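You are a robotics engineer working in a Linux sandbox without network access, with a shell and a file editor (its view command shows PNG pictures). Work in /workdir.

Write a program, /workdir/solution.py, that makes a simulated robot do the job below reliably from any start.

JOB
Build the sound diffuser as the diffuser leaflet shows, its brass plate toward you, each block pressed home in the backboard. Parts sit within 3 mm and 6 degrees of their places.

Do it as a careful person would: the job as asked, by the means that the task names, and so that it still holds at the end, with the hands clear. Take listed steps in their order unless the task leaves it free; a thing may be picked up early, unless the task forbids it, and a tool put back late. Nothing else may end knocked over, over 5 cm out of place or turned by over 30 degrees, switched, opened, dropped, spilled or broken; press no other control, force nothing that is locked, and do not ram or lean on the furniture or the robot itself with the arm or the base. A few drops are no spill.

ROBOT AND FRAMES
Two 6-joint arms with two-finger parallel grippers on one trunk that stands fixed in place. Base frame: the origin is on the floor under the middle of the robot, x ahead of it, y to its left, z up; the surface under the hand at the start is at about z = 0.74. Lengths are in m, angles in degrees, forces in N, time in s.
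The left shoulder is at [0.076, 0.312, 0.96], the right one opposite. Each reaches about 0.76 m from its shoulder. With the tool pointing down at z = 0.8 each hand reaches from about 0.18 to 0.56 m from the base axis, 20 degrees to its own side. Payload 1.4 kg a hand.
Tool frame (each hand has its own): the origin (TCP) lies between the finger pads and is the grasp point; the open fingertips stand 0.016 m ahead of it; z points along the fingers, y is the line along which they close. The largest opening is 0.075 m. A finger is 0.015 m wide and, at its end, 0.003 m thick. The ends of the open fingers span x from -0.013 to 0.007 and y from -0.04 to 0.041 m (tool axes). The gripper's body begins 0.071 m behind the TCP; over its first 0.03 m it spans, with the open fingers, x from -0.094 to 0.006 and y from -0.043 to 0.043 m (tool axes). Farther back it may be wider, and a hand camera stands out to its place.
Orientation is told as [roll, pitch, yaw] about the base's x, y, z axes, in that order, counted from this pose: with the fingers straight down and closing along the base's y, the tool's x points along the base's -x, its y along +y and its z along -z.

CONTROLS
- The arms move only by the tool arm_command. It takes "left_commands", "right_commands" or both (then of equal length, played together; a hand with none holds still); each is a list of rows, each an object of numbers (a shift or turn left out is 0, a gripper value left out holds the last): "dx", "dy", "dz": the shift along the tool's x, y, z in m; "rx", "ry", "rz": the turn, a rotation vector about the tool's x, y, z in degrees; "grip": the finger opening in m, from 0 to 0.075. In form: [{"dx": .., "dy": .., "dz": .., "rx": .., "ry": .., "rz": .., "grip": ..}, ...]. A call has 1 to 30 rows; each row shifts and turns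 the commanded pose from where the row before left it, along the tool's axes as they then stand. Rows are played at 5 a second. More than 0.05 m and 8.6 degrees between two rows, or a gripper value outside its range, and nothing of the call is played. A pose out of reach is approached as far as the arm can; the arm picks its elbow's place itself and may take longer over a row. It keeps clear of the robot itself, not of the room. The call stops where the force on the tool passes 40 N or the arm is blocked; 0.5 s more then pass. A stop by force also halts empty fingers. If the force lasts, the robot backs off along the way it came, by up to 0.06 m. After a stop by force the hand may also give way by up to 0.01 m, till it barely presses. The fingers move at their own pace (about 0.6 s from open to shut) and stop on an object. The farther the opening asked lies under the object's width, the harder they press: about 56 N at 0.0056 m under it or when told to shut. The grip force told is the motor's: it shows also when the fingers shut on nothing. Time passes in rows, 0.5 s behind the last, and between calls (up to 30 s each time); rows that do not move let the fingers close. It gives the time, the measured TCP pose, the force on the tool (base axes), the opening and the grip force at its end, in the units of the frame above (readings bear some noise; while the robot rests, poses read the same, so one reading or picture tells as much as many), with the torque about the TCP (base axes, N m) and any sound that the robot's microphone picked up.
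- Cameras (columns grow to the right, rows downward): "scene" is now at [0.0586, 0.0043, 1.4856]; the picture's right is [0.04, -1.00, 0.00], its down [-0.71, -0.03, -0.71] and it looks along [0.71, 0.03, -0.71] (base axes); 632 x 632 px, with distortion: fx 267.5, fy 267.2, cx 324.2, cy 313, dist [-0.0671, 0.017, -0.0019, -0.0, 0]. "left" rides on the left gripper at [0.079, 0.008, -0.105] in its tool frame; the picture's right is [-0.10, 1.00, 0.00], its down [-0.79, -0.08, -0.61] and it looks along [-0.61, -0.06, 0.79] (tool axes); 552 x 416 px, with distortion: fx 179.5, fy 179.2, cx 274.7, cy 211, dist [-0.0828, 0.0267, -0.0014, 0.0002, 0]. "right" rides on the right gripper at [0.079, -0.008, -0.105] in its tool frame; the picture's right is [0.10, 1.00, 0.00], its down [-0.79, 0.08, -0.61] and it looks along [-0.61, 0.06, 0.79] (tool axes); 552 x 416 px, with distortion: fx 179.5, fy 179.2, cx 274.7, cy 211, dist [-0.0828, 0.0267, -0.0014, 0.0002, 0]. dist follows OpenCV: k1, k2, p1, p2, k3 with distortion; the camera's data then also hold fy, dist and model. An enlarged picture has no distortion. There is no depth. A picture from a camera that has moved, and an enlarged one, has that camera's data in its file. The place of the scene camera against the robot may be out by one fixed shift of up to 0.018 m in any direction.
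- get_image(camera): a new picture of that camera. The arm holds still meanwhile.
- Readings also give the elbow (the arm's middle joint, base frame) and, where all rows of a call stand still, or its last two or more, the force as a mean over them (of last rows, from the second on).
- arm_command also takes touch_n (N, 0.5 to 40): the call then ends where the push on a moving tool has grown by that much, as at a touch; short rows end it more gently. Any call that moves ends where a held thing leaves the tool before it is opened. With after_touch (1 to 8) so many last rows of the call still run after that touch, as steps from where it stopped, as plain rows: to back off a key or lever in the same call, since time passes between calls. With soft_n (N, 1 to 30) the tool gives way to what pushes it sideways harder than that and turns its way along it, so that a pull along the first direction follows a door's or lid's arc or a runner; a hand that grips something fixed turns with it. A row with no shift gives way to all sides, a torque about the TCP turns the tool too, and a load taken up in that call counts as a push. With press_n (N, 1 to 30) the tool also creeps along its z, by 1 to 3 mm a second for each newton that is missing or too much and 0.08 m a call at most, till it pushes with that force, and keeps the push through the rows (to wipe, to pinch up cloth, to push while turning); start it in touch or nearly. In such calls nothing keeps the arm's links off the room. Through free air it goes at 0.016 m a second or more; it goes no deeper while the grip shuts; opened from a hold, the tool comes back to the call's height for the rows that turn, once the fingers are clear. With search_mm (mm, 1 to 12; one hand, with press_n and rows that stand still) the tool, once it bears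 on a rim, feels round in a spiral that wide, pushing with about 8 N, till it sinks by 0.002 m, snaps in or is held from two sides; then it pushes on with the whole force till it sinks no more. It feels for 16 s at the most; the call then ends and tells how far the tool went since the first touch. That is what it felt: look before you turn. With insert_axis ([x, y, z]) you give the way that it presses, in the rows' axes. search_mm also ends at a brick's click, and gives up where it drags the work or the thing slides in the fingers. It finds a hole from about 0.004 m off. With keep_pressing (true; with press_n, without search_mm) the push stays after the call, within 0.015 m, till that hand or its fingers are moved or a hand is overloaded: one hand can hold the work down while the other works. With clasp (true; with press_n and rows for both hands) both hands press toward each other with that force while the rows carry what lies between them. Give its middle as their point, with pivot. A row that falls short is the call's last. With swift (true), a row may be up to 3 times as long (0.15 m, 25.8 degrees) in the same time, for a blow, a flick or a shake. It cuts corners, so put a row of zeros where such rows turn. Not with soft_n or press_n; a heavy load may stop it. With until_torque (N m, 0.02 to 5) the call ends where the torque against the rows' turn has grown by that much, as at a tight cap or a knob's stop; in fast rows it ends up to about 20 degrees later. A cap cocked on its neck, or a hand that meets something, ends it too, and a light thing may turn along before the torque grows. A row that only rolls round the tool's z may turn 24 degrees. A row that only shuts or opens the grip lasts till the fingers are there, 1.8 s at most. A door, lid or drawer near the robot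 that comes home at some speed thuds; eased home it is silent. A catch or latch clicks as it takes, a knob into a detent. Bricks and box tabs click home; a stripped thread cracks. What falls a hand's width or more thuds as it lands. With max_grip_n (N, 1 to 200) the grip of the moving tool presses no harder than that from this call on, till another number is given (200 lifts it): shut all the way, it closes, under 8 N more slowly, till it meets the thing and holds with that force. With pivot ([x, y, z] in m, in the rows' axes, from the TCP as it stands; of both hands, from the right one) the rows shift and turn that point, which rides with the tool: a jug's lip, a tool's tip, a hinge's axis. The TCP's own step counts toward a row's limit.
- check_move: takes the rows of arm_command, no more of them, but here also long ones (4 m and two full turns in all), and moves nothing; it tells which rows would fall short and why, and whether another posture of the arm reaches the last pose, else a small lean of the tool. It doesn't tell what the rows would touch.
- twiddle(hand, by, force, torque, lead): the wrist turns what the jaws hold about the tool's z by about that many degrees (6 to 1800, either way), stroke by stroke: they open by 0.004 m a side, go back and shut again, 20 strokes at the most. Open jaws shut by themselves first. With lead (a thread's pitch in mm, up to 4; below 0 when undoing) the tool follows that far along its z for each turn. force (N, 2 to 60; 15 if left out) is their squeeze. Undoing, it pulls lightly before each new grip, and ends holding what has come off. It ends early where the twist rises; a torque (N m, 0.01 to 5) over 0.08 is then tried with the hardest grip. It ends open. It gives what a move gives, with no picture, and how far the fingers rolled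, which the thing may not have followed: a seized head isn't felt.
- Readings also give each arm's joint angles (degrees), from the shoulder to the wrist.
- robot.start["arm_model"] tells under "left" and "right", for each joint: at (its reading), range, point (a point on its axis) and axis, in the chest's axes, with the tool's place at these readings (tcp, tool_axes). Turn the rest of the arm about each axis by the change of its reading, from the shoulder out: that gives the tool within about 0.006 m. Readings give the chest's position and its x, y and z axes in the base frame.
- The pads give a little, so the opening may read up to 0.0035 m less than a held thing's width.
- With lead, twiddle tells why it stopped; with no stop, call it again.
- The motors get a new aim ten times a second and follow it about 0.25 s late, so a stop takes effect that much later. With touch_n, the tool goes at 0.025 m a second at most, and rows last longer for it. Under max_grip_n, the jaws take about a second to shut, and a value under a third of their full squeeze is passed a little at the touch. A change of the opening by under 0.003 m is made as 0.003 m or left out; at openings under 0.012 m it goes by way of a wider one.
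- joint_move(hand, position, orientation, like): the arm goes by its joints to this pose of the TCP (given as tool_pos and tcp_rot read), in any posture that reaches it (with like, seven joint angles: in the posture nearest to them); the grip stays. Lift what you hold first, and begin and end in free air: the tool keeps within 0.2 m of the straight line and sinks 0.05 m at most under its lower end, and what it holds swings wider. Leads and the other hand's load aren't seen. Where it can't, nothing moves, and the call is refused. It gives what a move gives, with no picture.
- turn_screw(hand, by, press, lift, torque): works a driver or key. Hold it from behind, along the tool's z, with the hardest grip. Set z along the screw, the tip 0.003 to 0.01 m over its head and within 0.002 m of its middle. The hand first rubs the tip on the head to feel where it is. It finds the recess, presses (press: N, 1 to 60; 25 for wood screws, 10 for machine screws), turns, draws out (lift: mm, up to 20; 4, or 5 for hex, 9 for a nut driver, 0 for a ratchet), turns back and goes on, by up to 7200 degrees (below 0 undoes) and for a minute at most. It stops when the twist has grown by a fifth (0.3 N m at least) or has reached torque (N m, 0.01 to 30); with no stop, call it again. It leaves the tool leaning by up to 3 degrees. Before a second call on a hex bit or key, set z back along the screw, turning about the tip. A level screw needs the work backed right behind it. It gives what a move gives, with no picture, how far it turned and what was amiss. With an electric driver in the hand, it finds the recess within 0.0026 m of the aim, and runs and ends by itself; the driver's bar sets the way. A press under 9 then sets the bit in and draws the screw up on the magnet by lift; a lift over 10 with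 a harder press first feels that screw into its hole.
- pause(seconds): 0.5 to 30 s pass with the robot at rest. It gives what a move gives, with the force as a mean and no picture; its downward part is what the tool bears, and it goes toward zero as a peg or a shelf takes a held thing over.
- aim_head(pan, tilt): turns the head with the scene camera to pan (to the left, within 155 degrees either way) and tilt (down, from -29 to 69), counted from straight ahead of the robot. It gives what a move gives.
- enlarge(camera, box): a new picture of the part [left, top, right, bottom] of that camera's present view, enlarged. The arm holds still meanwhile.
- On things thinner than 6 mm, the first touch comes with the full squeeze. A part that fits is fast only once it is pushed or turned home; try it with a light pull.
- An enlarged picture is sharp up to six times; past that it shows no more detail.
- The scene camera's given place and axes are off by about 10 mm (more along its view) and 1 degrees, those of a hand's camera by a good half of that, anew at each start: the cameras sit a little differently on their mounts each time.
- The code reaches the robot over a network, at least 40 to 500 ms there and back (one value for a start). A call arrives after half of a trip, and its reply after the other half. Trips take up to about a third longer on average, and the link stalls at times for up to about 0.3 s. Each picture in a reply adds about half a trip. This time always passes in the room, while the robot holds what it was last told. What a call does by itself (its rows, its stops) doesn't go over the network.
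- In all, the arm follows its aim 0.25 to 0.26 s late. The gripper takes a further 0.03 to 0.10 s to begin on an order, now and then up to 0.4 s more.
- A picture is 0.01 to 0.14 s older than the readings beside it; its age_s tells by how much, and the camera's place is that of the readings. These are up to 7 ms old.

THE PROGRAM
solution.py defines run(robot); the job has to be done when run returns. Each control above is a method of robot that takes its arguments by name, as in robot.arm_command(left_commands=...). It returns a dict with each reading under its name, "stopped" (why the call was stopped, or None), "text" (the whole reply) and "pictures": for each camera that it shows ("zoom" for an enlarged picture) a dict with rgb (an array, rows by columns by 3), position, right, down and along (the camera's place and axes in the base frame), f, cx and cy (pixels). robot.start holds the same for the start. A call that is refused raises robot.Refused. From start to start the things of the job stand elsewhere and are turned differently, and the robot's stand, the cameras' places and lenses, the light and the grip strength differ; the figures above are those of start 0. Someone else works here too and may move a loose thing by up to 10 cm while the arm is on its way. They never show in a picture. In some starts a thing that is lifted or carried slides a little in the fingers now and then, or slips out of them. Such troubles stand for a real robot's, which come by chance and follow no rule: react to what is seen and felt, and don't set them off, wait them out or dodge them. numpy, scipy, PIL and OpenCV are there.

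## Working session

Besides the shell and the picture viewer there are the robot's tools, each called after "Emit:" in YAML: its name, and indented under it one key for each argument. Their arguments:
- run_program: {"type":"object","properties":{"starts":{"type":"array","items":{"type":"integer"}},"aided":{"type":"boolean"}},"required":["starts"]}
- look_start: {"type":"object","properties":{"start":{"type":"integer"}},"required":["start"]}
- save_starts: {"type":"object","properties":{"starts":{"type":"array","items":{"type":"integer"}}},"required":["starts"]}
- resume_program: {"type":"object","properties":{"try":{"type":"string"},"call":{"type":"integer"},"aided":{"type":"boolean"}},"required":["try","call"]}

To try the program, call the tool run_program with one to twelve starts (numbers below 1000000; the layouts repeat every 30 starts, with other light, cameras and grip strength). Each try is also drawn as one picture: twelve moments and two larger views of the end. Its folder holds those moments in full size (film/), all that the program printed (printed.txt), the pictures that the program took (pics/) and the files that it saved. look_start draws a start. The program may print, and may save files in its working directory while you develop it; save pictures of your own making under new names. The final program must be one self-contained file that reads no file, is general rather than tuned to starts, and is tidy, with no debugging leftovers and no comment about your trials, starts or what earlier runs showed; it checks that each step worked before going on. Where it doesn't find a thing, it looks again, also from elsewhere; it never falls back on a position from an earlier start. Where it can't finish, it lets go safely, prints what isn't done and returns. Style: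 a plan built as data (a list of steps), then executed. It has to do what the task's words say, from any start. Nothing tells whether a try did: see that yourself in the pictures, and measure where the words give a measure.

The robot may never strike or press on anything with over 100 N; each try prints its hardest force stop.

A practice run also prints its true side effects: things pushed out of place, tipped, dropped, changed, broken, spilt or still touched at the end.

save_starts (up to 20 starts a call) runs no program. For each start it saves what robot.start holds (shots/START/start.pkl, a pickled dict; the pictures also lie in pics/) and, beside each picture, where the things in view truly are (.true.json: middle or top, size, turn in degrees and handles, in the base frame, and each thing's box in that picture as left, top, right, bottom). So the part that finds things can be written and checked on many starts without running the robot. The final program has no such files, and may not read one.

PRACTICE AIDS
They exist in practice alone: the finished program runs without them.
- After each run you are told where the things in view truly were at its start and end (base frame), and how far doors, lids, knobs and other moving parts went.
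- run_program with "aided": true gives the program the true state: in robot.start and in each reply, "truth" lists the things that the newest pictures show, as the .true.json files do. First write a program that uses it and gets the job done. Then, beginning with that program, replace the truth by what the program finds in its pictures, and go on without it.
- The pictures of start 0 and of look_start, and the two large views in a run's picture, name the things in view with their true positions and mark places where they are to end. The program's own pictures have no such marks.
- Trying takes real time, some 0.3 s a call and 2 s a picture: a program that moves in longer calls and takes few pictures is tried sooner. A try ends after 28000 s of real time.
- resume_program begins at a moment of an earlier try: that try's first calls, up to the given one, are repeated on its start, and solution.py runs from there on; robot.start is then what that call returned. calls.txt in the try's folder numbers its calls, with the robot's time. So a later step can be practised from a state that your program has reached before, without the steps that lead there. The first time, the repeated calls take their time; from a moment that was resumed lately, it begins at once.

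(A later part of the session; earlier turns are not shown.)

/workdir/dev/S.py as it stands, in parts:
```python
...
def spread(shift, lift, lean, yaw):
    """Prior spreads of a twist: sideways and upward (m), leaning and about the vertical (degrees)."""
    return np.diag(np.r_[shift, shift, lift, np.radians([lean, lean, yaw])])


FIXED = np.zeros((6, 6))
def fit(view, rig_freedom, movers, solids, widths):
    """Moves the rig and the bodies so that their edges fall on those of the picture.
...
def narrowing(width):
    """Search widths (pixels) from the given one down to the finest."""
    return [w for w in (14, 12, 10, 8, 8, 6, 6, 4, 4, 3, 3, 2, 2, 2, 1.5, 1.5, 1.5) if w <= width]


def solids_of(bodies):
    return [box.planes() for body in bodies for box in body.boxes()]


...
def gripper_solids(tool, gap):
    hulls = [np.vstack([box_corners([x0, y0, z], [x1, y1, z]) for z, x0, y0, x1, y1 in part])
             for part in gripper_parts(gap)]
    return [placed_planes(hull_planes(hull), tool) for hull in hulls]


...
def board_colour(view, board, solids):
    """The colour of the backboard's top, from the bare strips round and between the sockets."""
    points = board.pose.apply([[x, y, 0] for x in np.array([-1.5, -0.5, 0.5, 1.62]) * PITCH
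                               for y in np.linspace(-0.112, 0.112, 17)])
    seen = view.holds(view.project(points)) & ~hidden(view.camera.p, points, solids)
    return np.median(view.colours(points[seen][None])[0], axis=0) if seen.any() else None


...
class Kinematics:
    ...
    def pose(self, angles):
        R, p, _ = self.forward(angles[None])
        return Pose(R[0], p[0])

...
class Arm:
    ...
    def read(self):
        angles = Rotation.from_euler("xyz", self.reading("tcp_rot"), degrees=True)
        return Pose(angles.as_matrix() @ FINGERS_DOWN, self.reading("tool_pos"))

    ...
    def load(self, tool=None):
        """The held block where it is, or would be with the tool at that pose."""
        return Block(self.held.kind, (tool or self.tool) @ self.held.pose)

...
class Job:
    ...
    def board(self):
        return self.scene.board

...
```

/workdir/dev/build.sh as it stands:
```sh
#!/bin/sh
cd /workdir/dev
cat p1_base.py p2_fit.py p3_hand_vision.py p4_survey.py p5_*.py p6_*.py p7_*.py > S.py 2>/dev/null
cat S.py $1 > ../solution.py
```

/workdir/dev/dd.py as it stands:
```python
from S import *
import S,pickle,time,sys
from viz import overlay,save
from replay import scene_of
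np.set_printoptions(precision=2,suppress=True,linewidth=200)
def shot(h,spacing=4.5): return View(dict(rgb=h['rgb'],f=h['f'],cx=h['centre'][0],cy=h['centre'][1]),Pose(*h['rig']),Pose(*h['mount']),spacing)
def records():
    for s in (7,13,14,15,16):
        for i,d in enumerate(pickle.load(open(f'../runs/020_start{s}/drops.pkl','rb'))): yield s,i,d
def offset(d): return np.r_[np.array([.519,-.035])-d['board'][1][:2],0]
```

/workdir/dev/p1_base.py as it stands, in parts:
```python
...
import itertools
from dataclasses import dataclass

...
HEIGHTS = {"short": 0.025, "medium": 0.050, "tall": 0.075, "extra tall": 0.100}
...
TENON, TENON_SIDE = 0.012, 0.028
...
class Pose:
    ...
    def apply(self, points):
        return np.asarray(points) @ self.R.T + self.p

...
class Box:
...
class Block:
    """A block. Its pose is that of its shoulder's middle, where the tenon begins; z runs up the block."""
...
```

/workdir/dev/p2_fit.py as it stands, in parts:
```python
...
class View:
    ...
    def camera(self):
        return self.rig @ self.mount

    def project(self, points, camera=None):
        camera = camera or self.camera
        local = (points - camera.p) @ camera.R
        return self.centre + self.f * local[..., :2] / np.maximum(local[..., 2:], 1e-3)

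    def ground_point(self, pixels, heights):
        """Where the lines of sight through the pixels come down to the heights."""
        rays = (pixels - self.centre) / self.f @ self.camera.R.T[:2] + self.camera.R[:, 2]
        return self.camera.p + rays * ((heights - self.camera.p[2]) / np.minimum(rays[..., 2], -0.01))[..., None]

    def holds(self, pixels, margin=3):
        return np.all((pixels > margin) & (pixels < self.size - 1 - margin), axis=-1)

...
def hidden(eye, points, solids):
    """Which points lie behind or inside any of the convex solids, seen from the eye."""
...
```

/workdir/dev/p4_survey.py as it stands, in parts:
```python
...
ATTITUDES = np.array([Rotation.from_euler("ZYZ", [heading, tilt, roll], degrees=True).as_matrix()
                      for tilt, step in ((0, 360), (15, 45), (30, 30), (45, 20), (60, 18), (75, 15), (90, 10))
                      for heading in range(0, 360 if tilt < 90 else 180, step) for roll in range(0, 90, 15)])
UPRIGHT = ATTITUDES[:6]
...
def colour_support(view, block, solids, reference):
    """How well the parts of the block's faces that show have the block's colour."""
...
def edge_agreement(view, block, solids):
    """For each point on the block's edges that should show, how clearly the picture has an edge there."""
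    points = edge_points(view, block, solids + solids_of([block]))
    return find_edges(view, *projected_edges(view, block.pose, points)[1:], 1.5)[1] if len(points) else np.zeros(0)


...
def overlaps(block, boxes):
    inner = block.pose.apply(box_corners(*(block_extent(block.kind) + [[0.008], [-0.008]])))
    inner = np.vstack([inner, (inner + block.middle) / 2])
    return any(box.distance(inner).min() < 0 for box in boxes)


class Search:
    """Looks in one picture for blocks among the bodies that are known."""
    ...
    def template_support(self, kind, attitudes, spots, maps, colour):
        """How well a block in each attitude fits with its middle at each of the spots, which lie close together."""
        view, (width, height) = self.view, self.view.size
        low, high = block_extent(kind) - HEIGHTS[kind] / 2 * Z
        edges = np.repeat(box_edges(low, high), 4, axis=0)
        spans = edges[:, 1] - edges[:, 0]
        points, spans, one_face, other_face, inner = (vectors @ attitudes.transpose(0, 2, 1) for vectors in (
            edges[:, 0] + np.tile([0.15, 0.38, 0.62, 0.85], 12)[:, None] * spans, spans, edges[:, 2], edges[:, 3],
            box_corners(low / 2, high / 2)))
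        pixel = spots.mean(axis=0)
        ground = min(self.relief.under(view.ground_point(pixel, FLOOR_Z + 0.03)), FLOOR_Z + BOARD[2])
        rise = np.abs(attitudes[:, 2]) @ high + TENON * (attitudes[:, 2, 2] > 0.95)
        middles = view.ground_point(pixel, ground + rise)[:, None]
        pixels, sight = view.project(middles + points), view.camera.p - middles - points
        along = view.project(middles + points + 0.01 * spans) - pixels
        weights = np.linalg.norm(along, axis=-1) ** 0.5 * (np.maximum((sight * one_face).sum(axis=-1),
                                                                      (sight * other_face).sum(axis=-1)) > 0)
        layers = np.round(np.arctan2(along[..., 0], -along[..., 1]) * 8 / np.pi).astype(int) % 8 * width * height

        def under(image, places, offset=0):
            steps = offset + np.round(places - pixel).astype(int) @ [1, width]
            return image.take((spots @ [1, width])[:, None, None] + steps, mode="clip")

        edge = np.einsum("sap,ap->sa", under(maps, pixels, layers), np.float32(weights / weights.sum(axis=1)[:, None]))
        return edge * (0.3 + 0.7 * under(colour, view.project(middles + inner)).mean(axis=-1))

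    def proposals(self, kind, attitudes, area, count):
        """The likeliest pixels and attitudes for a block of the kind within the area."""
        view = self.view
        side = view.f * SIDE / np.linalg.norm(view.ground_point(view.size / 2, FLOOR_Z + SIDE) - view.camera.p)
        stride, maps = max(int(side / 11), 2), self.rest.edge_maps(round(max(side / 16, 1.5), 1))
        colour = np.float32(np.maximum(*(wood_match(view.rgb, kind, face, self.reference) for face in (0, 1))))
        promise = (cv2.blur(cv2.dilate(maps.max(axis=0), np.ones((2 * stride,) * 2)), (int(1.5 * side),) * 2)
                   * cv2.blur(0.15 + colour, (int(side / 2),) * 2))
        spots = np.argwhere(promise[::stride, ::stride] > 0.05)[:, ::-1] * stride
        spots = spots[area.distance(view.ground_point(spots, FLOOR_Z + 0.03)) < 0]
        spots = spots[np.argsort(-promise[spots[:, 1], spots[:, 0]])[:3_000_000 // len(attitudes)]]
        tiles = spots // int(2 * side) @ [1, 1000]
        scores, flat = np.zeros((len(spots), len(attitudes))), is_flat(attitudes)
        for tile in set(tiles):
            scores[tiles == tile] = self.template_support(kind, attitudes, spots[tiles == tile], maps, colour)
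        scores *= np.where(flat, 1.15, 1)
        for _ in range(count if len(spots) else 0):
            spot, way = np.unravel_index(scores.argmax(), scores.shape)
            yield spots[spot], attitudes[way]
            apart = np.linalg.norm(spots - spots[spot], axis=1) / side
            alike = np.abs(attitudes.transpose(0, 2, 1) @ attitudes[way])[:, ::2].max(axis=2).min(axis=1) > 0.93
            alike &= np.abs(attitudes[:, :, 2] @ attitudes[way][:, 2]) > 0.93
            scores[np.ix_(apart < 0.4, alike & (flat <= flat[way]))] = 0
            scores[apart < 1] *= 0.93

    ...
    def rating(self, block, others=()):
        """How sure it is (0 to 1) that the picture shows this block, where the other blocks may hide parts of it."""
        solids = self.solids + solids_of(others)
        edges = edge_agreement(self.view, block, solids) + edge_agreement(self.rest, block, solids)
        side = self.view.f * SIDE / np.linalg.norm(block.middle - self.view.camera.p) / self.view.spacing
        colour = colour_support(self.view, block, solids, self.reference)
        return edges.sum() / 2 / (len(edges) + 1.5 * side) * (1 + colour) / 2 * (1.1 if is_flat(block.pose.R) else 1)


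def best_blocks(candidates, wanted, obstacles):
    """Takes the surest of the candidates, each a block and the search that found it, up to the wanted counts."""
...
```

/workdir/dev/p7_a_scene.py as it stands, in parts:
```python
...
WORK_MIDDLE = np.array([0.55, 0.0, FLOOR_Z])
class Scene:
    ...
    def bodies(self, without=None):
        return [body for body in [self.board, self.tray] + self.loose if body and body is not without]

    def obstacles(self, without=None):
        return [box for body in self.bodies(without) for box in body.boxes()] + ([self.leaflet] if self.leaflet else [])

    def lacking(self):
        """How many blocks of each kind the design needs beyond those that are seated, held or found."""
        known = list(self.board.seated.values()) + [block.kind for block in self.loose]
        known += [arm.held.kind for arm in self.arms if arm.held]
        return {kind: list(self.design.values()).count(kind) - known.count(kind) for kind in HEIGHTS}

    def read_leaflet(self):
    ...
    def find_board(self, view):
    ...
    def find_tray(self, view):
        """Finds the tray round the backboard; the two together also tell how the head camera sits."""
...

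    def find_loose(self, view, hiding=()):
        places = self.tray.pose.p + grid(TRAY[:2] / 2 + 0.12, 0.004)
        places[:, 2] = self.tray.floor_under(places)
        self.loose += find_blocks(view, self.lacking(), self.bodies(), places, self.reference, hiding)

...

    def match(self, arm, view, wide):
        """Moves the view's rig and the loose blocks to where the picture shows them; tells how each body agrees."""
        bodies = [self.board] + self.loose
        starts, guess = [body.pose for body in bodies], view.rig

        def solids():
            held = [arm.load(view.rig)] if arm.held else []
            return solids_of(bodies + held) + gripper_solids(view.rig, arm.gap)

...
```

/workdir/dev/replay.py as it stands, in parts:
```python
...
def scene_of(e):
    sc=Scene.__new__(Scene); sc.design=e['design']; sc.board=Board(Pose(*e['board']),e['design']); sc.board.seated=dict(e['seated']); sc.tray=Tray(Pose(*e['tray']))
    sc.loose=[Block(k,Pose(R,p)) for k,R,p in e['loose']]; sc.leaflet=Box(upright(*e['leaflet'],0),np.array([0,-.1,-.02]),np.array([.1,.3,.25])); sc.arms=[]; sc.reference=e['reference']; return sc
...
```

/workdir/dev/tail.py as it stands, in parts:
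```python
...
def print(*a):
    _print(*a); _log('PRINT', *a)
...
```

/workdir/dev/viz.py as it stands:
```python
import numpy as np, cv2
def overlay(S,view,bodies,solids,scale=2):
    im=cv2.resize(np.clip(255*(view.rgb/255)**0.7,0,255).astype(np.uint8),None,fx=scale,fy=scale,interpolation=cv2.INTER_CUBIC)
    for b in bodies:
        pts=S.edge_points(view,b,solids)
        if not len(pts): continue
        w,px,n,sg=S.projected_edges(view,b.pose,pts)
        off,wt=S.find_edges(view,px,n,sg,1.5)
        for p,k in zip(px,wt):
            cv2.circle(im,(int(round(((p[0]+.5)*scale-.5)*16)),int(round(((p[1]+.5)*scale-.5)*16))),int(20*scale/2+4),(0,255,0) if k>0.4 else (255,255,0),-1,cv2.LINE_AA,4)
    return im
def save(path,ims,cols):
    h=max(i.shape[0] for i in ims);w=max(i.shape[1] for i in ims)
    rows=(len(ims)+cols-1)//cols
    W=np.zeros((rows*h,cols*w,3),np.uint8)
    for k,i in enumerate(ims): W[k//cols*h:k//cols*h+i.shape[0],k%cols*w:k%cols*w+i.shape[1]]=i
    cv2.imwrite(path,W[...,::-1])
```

```bash
cd /workdir/dev; python3 - <<'E'
s=open('p7_a_scene.py').read()
a=s.index('    def find_loose('); b=s.index('    def match(')
new='''    def hands(self):
        """The solids of the grippers and of what they hold."""
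        return ([solid for arm in self.arms for solid in gripper_solids(arm.tool, arm.gap)]
                + solids_of([arm.load() for arm in self.arms if arm.held]))

    def find_loose(self, views, attitudes=ATTITUDES):
        """Adds the lacking blocks that the views show; each that is found may make another one plain."""
        area = Box(self.tray.pose, np.array([-0.4, -0.5, -1]), np.array([0.2, 0.5, 1]))
        while self.lacking():
            searches = [Search(view, self.bodies(), self.hands(), self.reference) for view in views]
            candidates = [(block, search) for search in searches for kind, count in self.lacking().items()
                          for block in search.candidates(kind, attitudes, area, 10 + 5 * count)]
            found = best_blocks(candidates, self.lacking(), self.obstacles())
            if not found:
                break
            self.loose += found

    def still_there(self, view, block):
        """Whether the head's picture shows the block where it was, or cannot tell."""
        around, twin = solids_of(self.bodies(without=block)) + self.hands(), Block(block.kind, block.pose)
        (count, support), = fit(view, FIXED, [(twin, spread(0.003, 0, 0, 3))], lambda: around + solids_of([twin]),
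                                narrowing(2))
        return not block.doubted and (count < 8 or support > 0.65)

    def survey(self):
        """Finds the backboard and the loose blocks, with both hands out of the head's view."""
        view = self.head.view(WORK_MIDDLE, 0.62)
        self.find_board(view)
        if not self.tray:
            self.find_tray(view)
            self.reference = board_colour(view, self.board, solids_of(self.bodies()))
            self.find_loose([view], UPRIGHT)
        else:
            self.loose = [block for block in self.loose if self.still_there(view, block)]
        for back in (0, 0.24):
            if self.lacking():
                self.find_loose([self.head.view(self.tray.pose.apply([-back, aside, 0]), 0.32) for aside in (0.24, -0.24)])

'''
s=s[:a]+new+s[b:]
s=s.replace('''        return {kind: list(self.design.values()).count(kind) - known.count(kind) for kind in HEIGHTS}
''','''        return Counter(self.design.values()) - Counter(known)
''')
open('p7_a_scene.py','w').write(s)
s=open('p1_base.py').read()
s=s.replace("from dataclasses","from collections import Counter\nfrom dataclasses"); open('p1_base.py','w').write(s)
E
./build.sh tail.py
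cat > g1.py <<'E'
from S import *
import S,glob,json,pickle,time,sys
np.set_printoptions(precision=1,suppress=True,linewidth=200)
TRUE=[('short',.45,.22,-93),('tall',.61,-.29,-93),('medium',.53,-.215,-91),('tall',.51,.295,-90),('short',.45,-.215,-89),('medium',.45,.145,-83),('extra tall',.53,.22,-86),('short',.53,.145,-88),('extra tall',.51,-.365,-83),('tall',.45,-.29,-94),('short',.61,.145,-95),('extra tall',.61,.22,-88),('medium',.61,-.215,-96),('tall',.53,-.29,-97)]
def pic(f):
    j=json.load(open(f)); j['rgb']=cv2.imread(f[:-5]+'.png')[...,::-1].copy(); return j
class Fake:
    Refused=Exception
    def __init__(s,k,pics): s.start=pickle.load(open(f'../shots/{k}/start.pkl','rb'));s.pics=pics;s.n=0
    def aim_head(s,**k): return dict(text='')
    def get_image(s,camera): return dict(s.start,text='')
    def enlarge(s,camera,box): s.n+=1; return {'pictures':{'zoom':s.pics[0]},'text':''}
def first_zoom(run): return pic(sorted(glob.glob(f'../runs/{run}/pics/*_zoom.json'))[0])
def fresh(k=0,run='021_start7'):
    r=Fake(k,[first_zoom(run)]); job=Job(r); sc=job.scene; sc.hands=lambda:[]; sc.read_leaflet(); r.n=0; sc.survey(); return job,r
if __name__=='__main__':
  seen=set()
  for run in sorted(glob.glob('../runs/01[5-9]_*')+glob.glob('../runs/02*'))[::-1]:
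    run=run.split('/')[-1]; k=int(run.split('start')[1])
    if k in seen: continue
    seen.add(k); t=time.time(); job,r=fresh(k%30,run); sc=job.scene; W=np.array([.52,-.035])-sc.board.pose.p[:2]
    e=[min((np.r_[(b.pose.p[:2]+W-[x,y])*1e3,(np.degrees(b.pose.yaw)-yaw+45)%90-45] for kk,x,y,yaw in TRUE if kk==b.kind),key=lambda v:np.linalg.norm(v[:2])) for b in sc.loose]
    print(run,len(sc.loose),sum(b.standing for b in sc.loose),'views',r.n,f'{time.time()-t:.1f}s','max',np.abs(e).max(0),'rms',np.sqrt(np.mean(np.square(e),0)))
E
export OMP_NUM_THREADS=1 OPENBLAS_NUM_THREADS=1; timeout 560 python3 g1.py
```

```text
021_start9 14 14 views 1 3.8s max [3.3 1.8 4. ] rms [2.2 0.8 2.3]
021_start7 14 14 views 1 3.7s max [3.8 2.8 3.9] rms [2.2 1.4 2. ]
021_start17 14 14 views 1 3.7s max [2.9 1.3 4.7] rms [1.2 0.7 2.5]
021_start14 14 14 views 1 3.6s max [5.9 2.3 4.4] rms [4.  1.3 1.7]
020_start5 14 14 views 1 3.5s max [1.5 1.8 4.8] rms [0.8 0.9 2.3]
020_start4 14 14 views 1 3.4s max [6.7 3.7 4.8] rms [3.7 2.3 1.9]
020_start19 14 14 views 1 3.6s max [1.4 1.6 4.2] rms [0.8 0.7 2.1]
020_start18 14 14 views 1 3.6s max [4.9 3.  4.5] rms [2.5 2.3 1.9]
020_start16 14 14 views 1 3.7s max [4.5 3.7 4.5] rms [2.6 2.5 2.3]
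020_start15 14 14 views 1 3.7s max [2.4 1.1 4.4] rms [1.2 0.6 2.4]
020_start13 14 14 views 1 4.1s max [3.7 1.4 4. ] rms [2.4 0.7 2.3]
020_start0 14 14 views 1 4.1s max [3.6 3.1 4. ] rms [2.1 1.8 2. ]
018_start2 14 14 views 1 3.8s max [1.2 1.7 3.9] rms [0.6 1.  1.9]
017_start1 14 14 views 1 3.9s max [2.  3.4 5. ] rms [1.1 2.2 2.1]
016_start8 14 14 views 1 3.6s max [3.3 1.4 4.3] rms [1.8 0.8 1.9]
016_start6 14 14 views 1 3.5s max [2.3 3.1 4.3] rms [1.2 1.8 2.2]
016_start12 14 14 views 1 3.7s max [3.5 1.5 4.2] rms [2.3 0.7 2.3]
016_start11 14 14 views 1 3.9s max [3.3 2.3 4.5] rms [1.8 1.6 2. ]
016_start10 14 14 views 1 3.7s max [3.5 1.7 5. ] rms [2.2 0.8 2.6]
```

```bash
cd /workdir/dev; cat > g2.py <<'E'
from dd import *
def centre(b): return b.pose.apply((b.height-TENON)/2*Z)
if __name__=='__main__':
  out={}
  for s,i,d in records():
    if s not in eval(sys.argv[1]): continue
    sc=scene_of(d); sc.hands=lambda:[]; W=offset(d); V=[shot(h) for h in d['heads']]; t0=time.time(); n0=len(sc.loose)
    if i==0: carried=[]; prev=set()
    sc.loose+=carried; keep=[b for b in sc.loose if sc.still_there(V[0],b)]
    lost=[b.kind for b in sc.loose[:n0] if b not in keep]; stale=[b.kind for b in keep if b in carried and min(np.linalg.norm(centre(b)+W-t['centre']) for t in d['odd'])>.03]
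    sc.loose=keep; old=list(keep)
    if sc.lacking(): sc.find_loose(V[1:])
    if sc.lacking(): sc.find_loose(V[:1])
    carried=[b for b in sc.loose if b in carried or b not in old]; line=[]
    for b in sc.loose:
        if b in old: continue
        t=min(d['truth'][:14],key=lambda t:np.linalg.norm(centre(b)+W-t['centre'])+(t['name']!=b.name))
        tilt=np.degrees(np.arccos(np.clip(b.pose.R[2,2],-1,1))); e=(centre(b)+W-t['centre'])*1e3
        line.append(f"{b.kind[0]}{t['tilt']}"+(f" BAD {tilt:.0f} {e.round()}" if abs(tilt-t['tilt'])>6 or np.linalg.norm(e)>9 else ''))
    print(s,i,f'{time.time()-t0:.0f}s',line,'lacking',dict(sc.lacking()),'lost',lost,'stale',stale,flush=True)
    out[s,i]=[(b.kind,b.pose.R,b.pose.p) for b in carried]
  pickle.dump(out,open(f'found{sys.argv[2]}.pkl','wb'))
E
export OMP_NUM_THREADS=1 OPENBLAS_NUM_THREADS=1; (timeout 570 python3 g2.py '(7,13)' 0 > f2_0.txt 2>&1 &  timeout 570 python3 g2.py '(14,15,16)' 1 > f2_1.txt 2>&1; wait); cat f2_0.txt f2_1.txt
```

```text
7 0 2s ['e0'] lacking {} lost [] stale []
7 1 4s ['t90', 't90', 't93', 'e90'] lacking {} lost [] stale []
7 2 3s ['e90'] lacking {} lost [] stale []
7 3 2s ['t90'] lacking {} lost [] stale []
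7 4 2s ['m90'] lacking {} lost [] stale []
13 0 2s ['m90'] lacking {} lost [] stale []
13 1 2s ['e0'] lacking {} lost [] stale []
13 2 2s ['t90'] lacking {} lost [] stale []
13 3 2s ['s90'] lacking {} lost [] stale []
13 4 2s ['s0'] lacking {} lost [] stale []
13 5 2s ['t90'] lacking {} lost [] stale []
13 6 2s ['s0'] lacking {} lost [] stale []
13 7 2s ['s34 BAD 33 [-5.  0.  8.]'] lacking {} lost [] stale []
13 8 2s ['e104'] lacking {} lost [] stale []
13 9 2s ['t90'] lacking {} lost [] stale []
14 0 2s ['m90'] lacking {} lost [] stale []
14 1 4s ['t90', 'm90'] lacking {} lost [] stale []
14 2 2s ['e0'] lacking {} lost [] stale []
14 3 6s ['t90', 's180'] lacking {} lost [] stale []
14 4 2s ['m90'] lacking {} lost [] stale []
14 5 2s ['e0'] lacking {} lost [] stale []
14 6 2s ['t90'] lacking {} lost [] stale []
14 7 2s ['e90', 'e90'] lacking {} lost [] stale []
15 0 2s ['e0'] lacking {} lost [] stale []
15 1 2s ['e90'] lacking {} lost [] stale []
15 2 2s ['t21'] lacking {} lost [] stale []
15 3 2s ['e106 BAD 90 [-8. -0.  8.]'] lacking {} lost [] stale []
15 4 3s [] lacking {'medium': 1} lost [] stale []
15 5 6s ['t126 BAD 60 [-12.  -1.  -8.]'] lacking {'medium': 1} lost [] stale []
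15 6 7s ['t90'] lacking {'medium': 1} lost [] stale []
15 7 11s ['t90', 't123 BAD 90 [-20.   6. -10.]'] lacking {'medium': 1} lost [] stale []
16 0 2s ['e0'] lacking {} lost [] stale []
16 1 7s ['t0', 't90'] lacking {'extra tall': 1} lost [] stale []
16 2 6s ['e90'] lacking {'extra tall': 1} lost [] stale []
16 3 6s ['e90'] lacking {'extra tall': 1} lost [] stale []
```

```bash
cd /workdir/dev; cat > g3.py <<'E'
from dd import *
F={**pickle.load(open('found0.pkl','rb')),**pickle.load(open('found1.pkl','rb'))}
ims=[]
for s,i,d in records():
    for (ss,ii,vi,box) in ((13,9,1,(250,130,632,460)),(13,9,2,(80,130,560,520)),(14,7,0,(150,220,560,490)),(15,7,1,(300,230,632,560)),(16,3,2,(200,150,600,460)),(7,4,0,(200,220,560,510)),(15,5,0,(200,220,560,520)),(15,5,1,(300,230,632,560))):
        if (ss,ii)!=(s,i): continue
        sc=scene_of(d); B=[Block(k,Pose(R,p)) for k,R,p in F[s,i]]; v=shot(d['heads'][vi],3)
        im=overlay(S,v,B,solids_of(sc.bodies()+B),3)[box[1]*3:box[3]*3,box[0]*3:box[2]*3]
        ims.append(cv2.resize(im,None,fx=640/im.shape[1],fy=640/im.shape[1],interpolation=cv2.INTER_AREA))
save('../pics/m.png',ims,3)
E
python3 g3.py
```

```text
(no output)
```

View /workdir/pics/m.png

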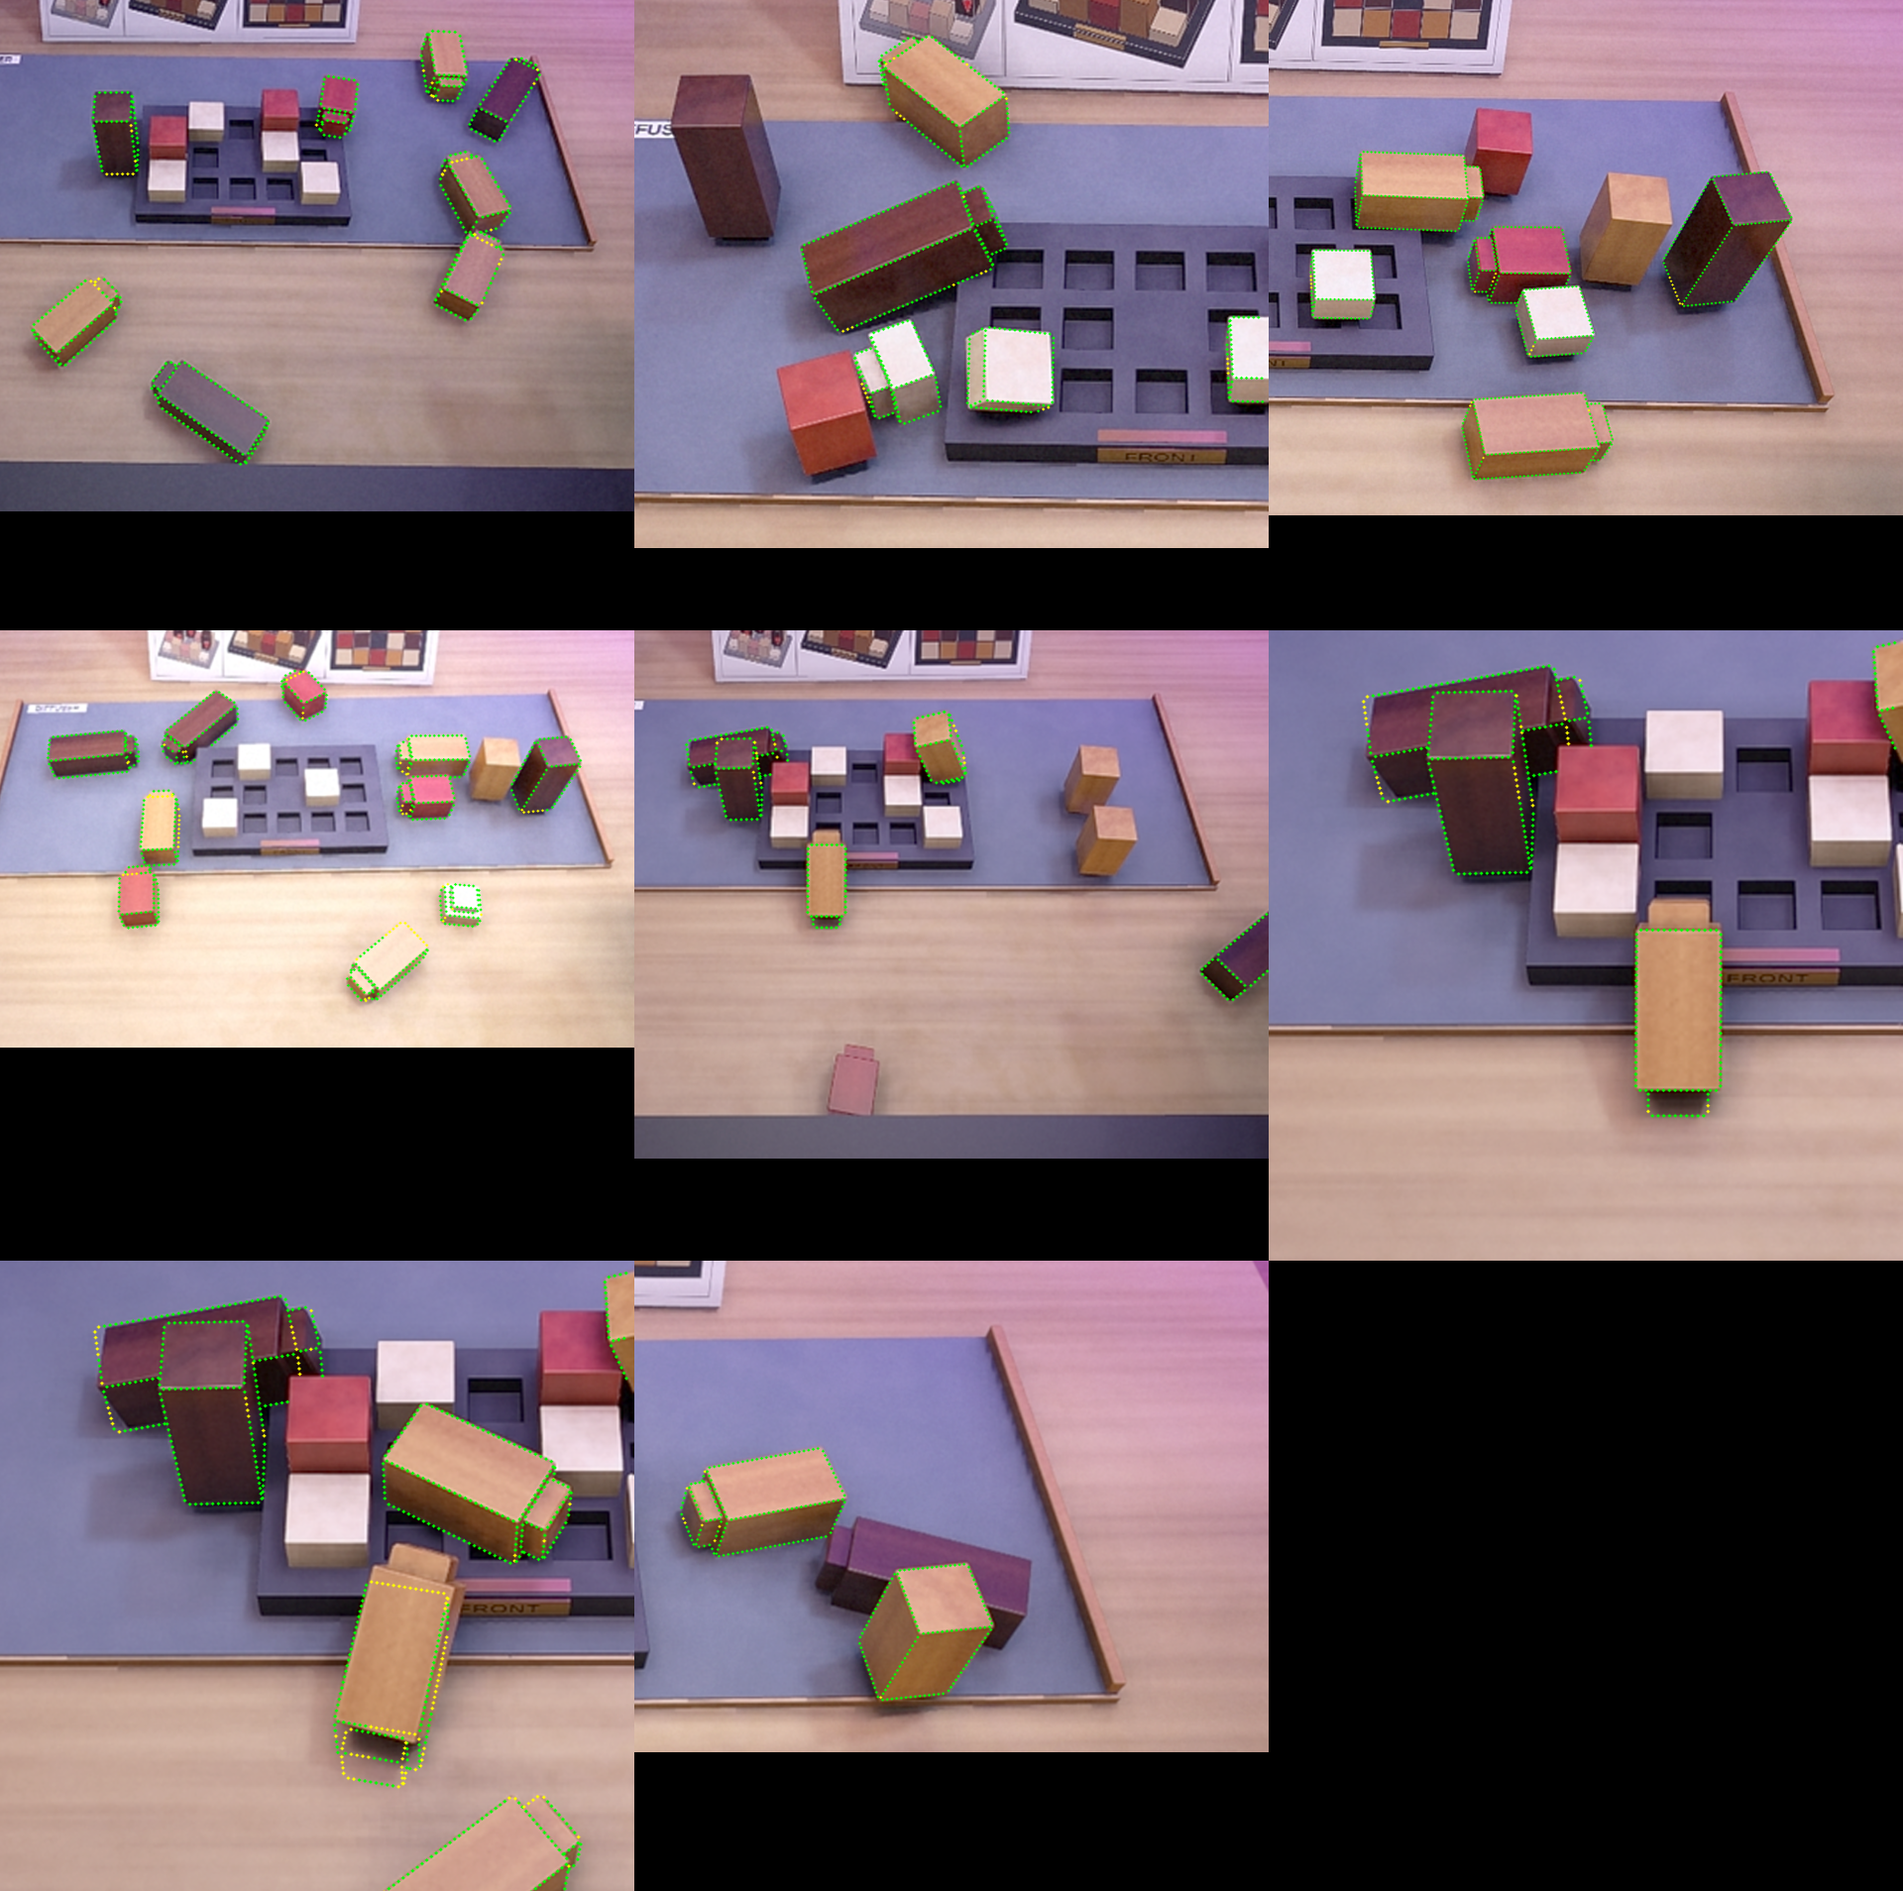

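```bash
cd /workdir/dev; sed -i 's|\* (1 + colour) / 2 \*|* (2 + colour) / 3 *|; s|edge \* (0.3 + 0.7 \* under|edge * (0.5 + 0.5 * under|; s|cv2.blur(0.15 + colour|cv2.blur(0.4 + colour|; s|promise\[::stride, ::stride\] > 0.05|promise[::stride, ::stride] > 0.06|' p4_survey.py; ./build.sh tail.py; export OMP_NUM_THREADS=1 OPENBLAS_NUM_THREADS=1; (timeout 570 python3 g2.py '(7,13)' 0 > f2_0.txt 2>&1 &  timeout 570 python3 g2.py '(14,15,16)' 1 > f2_1.txt 2>&1; wait); cat f2_0.txt f2_1.txt | grep -E "BAD|lacking \{'|lost \['|stale \['"
cat > g4.py <<'E'
from dd import *
from g2 import centre
# hand views: each odd block in view is searched for alone, the others being known
F={**pickle.load(open('found0.pkl','rb')),**pickle.load(open('found1.pkl','rb'))}
for s,i,d in records():
    if s not in eval(sys.argv[1]): continue
    W=offset(d); B=[Block(k,Pose(R,p)) for k,R,p in F[s,i]]
    for hi,h in enumerate(d['hands']):
        v=shot(h,9.0); line=[]
        for t in d['odd']:
            c=np.array(t['centre'])-W
            if not v.holds(v.project(c),20) or (c-v.camera.p)@v.camera.R[:,2]<.03 or hidden(v.camera.p,c[None]+[0,0,.02],gripper_solids(v.rig,h['gap']))[0]: continue
            sc=scene_of(d); sc.hands=lambda:gripper_solids(v.rig,h['gap'])
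            sc.loose+=[b for b in B if not(b.name==t['name'] and np.linalg.norm(centre(b)-c)<.04)]
            old=list(sc.loose); sc.lacking=lambda:Counter({t['name'][:-6]:1}) if len(sc.loose)==len(old) else Counter()
            t0=time.time(); sc.find_loose([v])
            if len(sc.loose)==len(old): line.append(f"{t['name'][0]}{t['tilt']} NONE d{np.linalg.norm(c-v.camera.p):.2f}"); continue
            b=sc.loose[-1]; tilt=np.degrees(np.arccos(np.clip(b.pose.R[2,2],-1,1))); e=(centre(b)-c)*1e3
            line.append(f"{b.kind[0]}{t['tilt']}"+(f" BAD {tilt:.0f} {e.round()}" if abs(tilt-t['tilt'])>6 or np.linalg.norm(e)>10 else ''))
        if line: print(s,i,hi,f'{time.time()-t0:.0f}s',line,flush=True)
E
(timeout 400 python3 g4.py '(7,13)' > f2_0.txt 2>&1 &  timeout 400 python3 g4.py '(14,15,16)' > f2_1.txt 2>&1; wait); cat f2_0.txt f2_1.txt
```

```text
13 7 2s ['s34 BAD 33 [-5.  0.  8.]'] lacking {} lost [] stale []
14 3 7s ['s180 BAD 90 [-87. 115.   2.]'] lacking {'tall': 1} lost [] stale []
14 4 7s ['m90'] lacking {'tall': 1} lost [] stale []
14 5 8s ['e0'] lacking {'tall': 1} lost [] stale []
14 6 6s ['t90'] lacking {'tall': 1} lost [] stale []
14 7 8s ['e90', 'e90'] lacking {'tall': 1} lost [] stale []
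15 3 2s ['e106 BAD 90 [-8. -0.  8.]'] lacking {} lost [] stale []
15 4 3s [] lacking {'medium': 1} lost [] stale []
15 5 7s ['t126 BAD 60 [-12.  -1.  -8.]'] lacking {'medium': 1} lost [] stale []
15 6 7s ['t90'] lacking {'medium': 1} lost [] stale []
15 7 7s ['t90', 't123 BAD 90 [-20.   5. -10.]'] lacking {'medium': 1} lost [] stale []
16 1 8s ['t90', 't0', 'e90 BAD 76 [ 1. -2. 18.]'] lacking {} lost [] stale []
7 1 0 1s ['t90', 'e90', 't93', 't90']
7 1 1 1s ['t90', 't93', 't90']
7 2 0 1s ['t90', 'e90', 't93', 't90']
7 2 1 1s ['t90', 't93', 't90']
7 4 0 1s ['t90', 'm90', 't90', 'e90', 't93', 't90']
7 4 1 1s ['t90 BAD 90 [-15.  -3.  -0.]', 't93 NONE d0.30', 't90']
13 3 0 1s ['m90', 't90 NONE d0.63', 'e0 NONE d0.26']
13 3 1 1s ['m90', 't90']
13 5 0 1s ['t90', 'm90', 't90 NONE d0.63', 's0 BAD 180 [-234.  750.  -10.]', 'e0 NONE d0.26']
13 5 1 1s ['m90 NONE d0.35', 't90', 's0']
13 7 0 1s ['s90 NONE d0.34', 's0 BAD 167 [ -6. -15.   4.]', 's34 BAD 32 [-1.  9.  8.]']
13 7 1 1s ['s90 BAD 132 [ 11. -18.   8.]', 's34 BAD 33 [-5.  8.  8.]']
13 9 0 1s ['s90 NONE d0.34', 's0', 'e104', 't90', 's34 BAD 33 [-1.  9.  8.]']
13 9 1 1s ['s90 BAD 132 [ 10. -19.   8.]', 'e104', 's34 BAD 76 [-2.  5.  9.]']
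14 1 0 1s ['m90', 'm90']
14 1 1 1s ['m90']
14 3 0 1s ['t90', 's180 BAD 149 [10. 30.  8.]', 'm90', 't90 NONE d0.56']
14 3 1 1s ['t90', 'm90']
14 5 0 1s ['t90', 's180 BAD 151 [10. 28.  8.]', 'm90', 't90 NONE d0.56', 'e0', 'm90']
14 5 1 1s ['t90', 'm90', 'm90']
15 1 1 1s ['e90']
15 3 0 1s ['t21 NONE d0.39']
15 3 1 1s ['t21 NONE d0.39', 'e90']
16 1 0 1s ['t90', 'e90', 't0']
16 1 1 1s ['t90', 'e90 NONE d0.32', 't0']
16 2 0 1s ['t90', 'e90', 'e90', 't0']
16 2 1 1s ['t90', 'e90 NONE d0.32', 't0']
```

```bash
cd /workdir/dev; cat > g5.py <<'E'
from dd import *
from g2 import centre
s0,i0,vi,kind=int(sys.argv[1]),int(sys.argv[2]),int(sys.argv[3]),sys.argv[4]
F={**pickle.load(open('found0.pkl','rb')),**pickle.load(open('found1.pkl','rb'))}
d=next(d for s,i,d in records() if (s,i)==(s0,i0)); sc=scene_of(d); W=offset(d)
sc.loose+=[Block(k,Pose(R,p)) for k,R,p in F[s0,i0-1]] if i0 else []
v=shot(d['heads'][vi]); se=Search(v,sc.bodies(),[],sc.reference); area=Box(sc.tray.pose,np.array([-0.4,-0.5,-1]),np.array([0.2,0.5,1]))
print([t['centre'] for t in d['odd'] if t['name']==kind+' block'])
print([v.ground_point(p,.77)[:2].round(2).tolist() for p,R in se.proposals(kind,ATTITUDES,area,15)])
C=sorted(((se.rating(b),b) for b in se.candidates(kind,ATTITUDES,area,15)),key=lambda x:-x[0])
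for r,b in C[:6]: e=edge_agreement(v,b,se.solids); print(round(r,2),(centre(b)+W)*1e3,round(np.degrees(np.arccos(np.clip(b.pose.R[2,2],-1,1)))),len(e),e.mean().round(2),round(colour_support(v,b,se.solids,sc.reference),2),overlaps(b,sc.obstacles()))
E
python3 g5.py 15 4 0 medium; python3 g5.py 14 3 2 short;  python3 g5.py 14 3 2 tall; python3 g5.py 14 3 0 tall; python3 g5.py 15 7 1 tall;  python3 g5.py 16 1 2 "extra tall"
```

```text
[[0.21, -0.019, 0.76]]
[[0.77, -0.16], [0.77, -0.17], [0.77, -0.21], [0.77, -0.16], [0.77, -0.16], [0.77, -0.05], [0.77, -0.04], [0.77, -0.15], [0.77, -0.21], [0.76, 0.14], [0.75, 0.03], [0.17, -0.45], [0.77, -0.21], [0.77, -0.05], [0.75, -0.1]]
0.44 [ 751.43 -215.71  778.75] 136 36 0.69 0.19 True
0.42 [ 751.97 -147.74  774.12] 103 26 0.71 0.17 True
0.42 [ 747.73 -163.11  778.46] 140 36 0.65 0.25 True
0.4 [ 757.78 -157.11  769.7 ] 84 25 0.68 0.18 True
0.4 [ 757.81 -179.12  770.78] 79 29 0.65 0.23 True
0.4 [ 739.53 -103.62  779.65] 121 33 0.67 0.09 True
[[0.371, -0.231, 0.758]]
[[0.76, -0.23], [0.75, -0.13], [0.71, -0.2], [0.36, -0.23], [0.76, -0.12], [0.75, -0.21], [0.48, 0.01], [0.27, -0.12], [0.71, -0.15], [0.4, -0.11], [0.37, -0.23], [0.72, -0.02], [0.4, 0.01], [0.4, -0.05], [0.71, -0.2]]
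0.63 [ 284.15 -116.46  759.7 ] 90 89 0.7 0.88 False
0.54 [ 756.42 -132.16  767.08] 45 53 0.68 0.9 True
0.52 [ 754.   -214.33  766.6 ] 44 56 0.7 0.69 True
0.47 [ 378.91 -234.18  768.79] 108 57 0.64 0.8 False
0.45 [734.16 -20.16 772.01] 133 56 0.57 0.92 False
0.45 [ 776.94 -225.45  761.87] 71 58 0.64 0.5 True
[[0.474, 0.124, 0.77], [0.3, -0.134, 0.76]]
[[0.37, -0.22], [0.73, -0.14], [0.76, -0.21], [0.37, -0.26], [0.76, -0.14], [0.37, -0.18], [0.28, -0.13], [0.37, -0.23], [0.37, -0.26], [0.75, -0.2], [0.75, -0.13], [0.75, -0.22], [0.37, -0.34], [0.37, -0.18], [0.28, -0.13]]
0.56 [ 296.06 -132.79  764.92] 97 132 0.67 0.78 False
0.51 [ 784.2  -145.96  759.7 ] 90 91 0.68 0.29 True
0.48 [ 772.89 -203.73  766.78] 80 87 0.67 0.42 True
0.47 [ 291.65 -126.54  759.7 ] 90 128 0.48 0.97 False
0.42 [ 376.8  -223.94  786.92] 29 43 0.61 0.74 False
0.4 [ 379.08 -253.19  785.  ] 44 110 0.51 0.67 False
[[0.474, 0.124, 0.77], [0.3, -0.134, 0.76]]
[[0.76, -0.14], [0.76, -0.21], [0.74, -0.21], [0.74, -0.14], [0.29, -0.14], [0.75, -0.04], [0.37, -0.23], [0.73, -0.14], [0.75, -0.04], [0.76, -0.21], [0.71, 0.01], [0.75, -0.14], [0.76, -0.2], [0.28, -0.13], [0.69, -0.18]]
0.62 [ 299.82 -135.91  759.7 ] 90 57 0.69 0.75 False
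0.58 [ 784.29 -146.11  759.7 ] 90 38 0.78 0.31 True
0.57 [ 774.98 -202.32  766.41] 79 41 0.79 0.45 True
0.55 [ 299.07 -135.47  759.7 ] 90 51 0.58 0.92 False
0.48 [ 372.45 -223.45  790.04] 150 47 0.6 0.78 False
0.48 [ 759.16 -210.43  783.4 ] 44 21 0.71 0.56 True
[[0.561, -0.121, 0.814], [0.414, 0.011, 0.78], [0.301, -0.026, 0.76], [0.492, -0.025, 0.792]]
[[0.3, -0.02], [0.39, 0.24], [0.39, 0.28], [0.39, 0.08], [0.39, 0.2], [0.39, 0.15], [0.39, -0.05], [0.29, -0.01], [0.39, 0.1], [0.39, 0.29], [0.39, 0.24], [0.39, 0.14], [0.39, 0.2], [0.76, 0.13], [0.75, 0.02]]
0.76 [299.81 -26.85 759.7 ] 90 110 0.79 0.98 False
0.4 [736.32   5.44 769.73] 86 59 0.61 0.35 True
0.38 [757.58 130.05 759.7 ] 90 84 0.48 0.43 True
0.34 [375.84 222.79 784.13] 47 102 0.43 0.72 False
0.34 [277.31 -12.75 787.1 ] 15 44 0.47 0.98 False
0.33 [375.68  76.85 784.53] 46 88 0.43 0.68 False
[[0.487, -0.317, 0.77]]
[[0.74, -0.15], [0.74, -0.13], [0.44, -0.29], [0.74, -0.18], [0.46, -0.02], [0.43, -0.05], [0.76, -0.13], [0.42, -0.31], [0.43, -0.09], [0.77, -0.19], [0.46, -0.02], [0.49, -0.29], [0.43, -0.05], [0.46, 0.02], [0.77, -0.13]]
0.55 [ 426.84 -294.23  796.  ] 0 98 0.7 0.47 False
0.49 [ 420.63 -289.58  806.  ] 0 99 0.62 0.49 False
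0.48 [457.86 -34.39 769.7 ] 90 95 0.65 0.45 True
0.47 [ 757.29 -137.92  759.7 ] 90 98 0.61 0.34 False
0.45 [472.65  12.59 769.7 ] 90 59 0.66 0.28 True
0.43 [ 753.91 -172.09  759.7 ] 90 93 0.57 0.31 False
```

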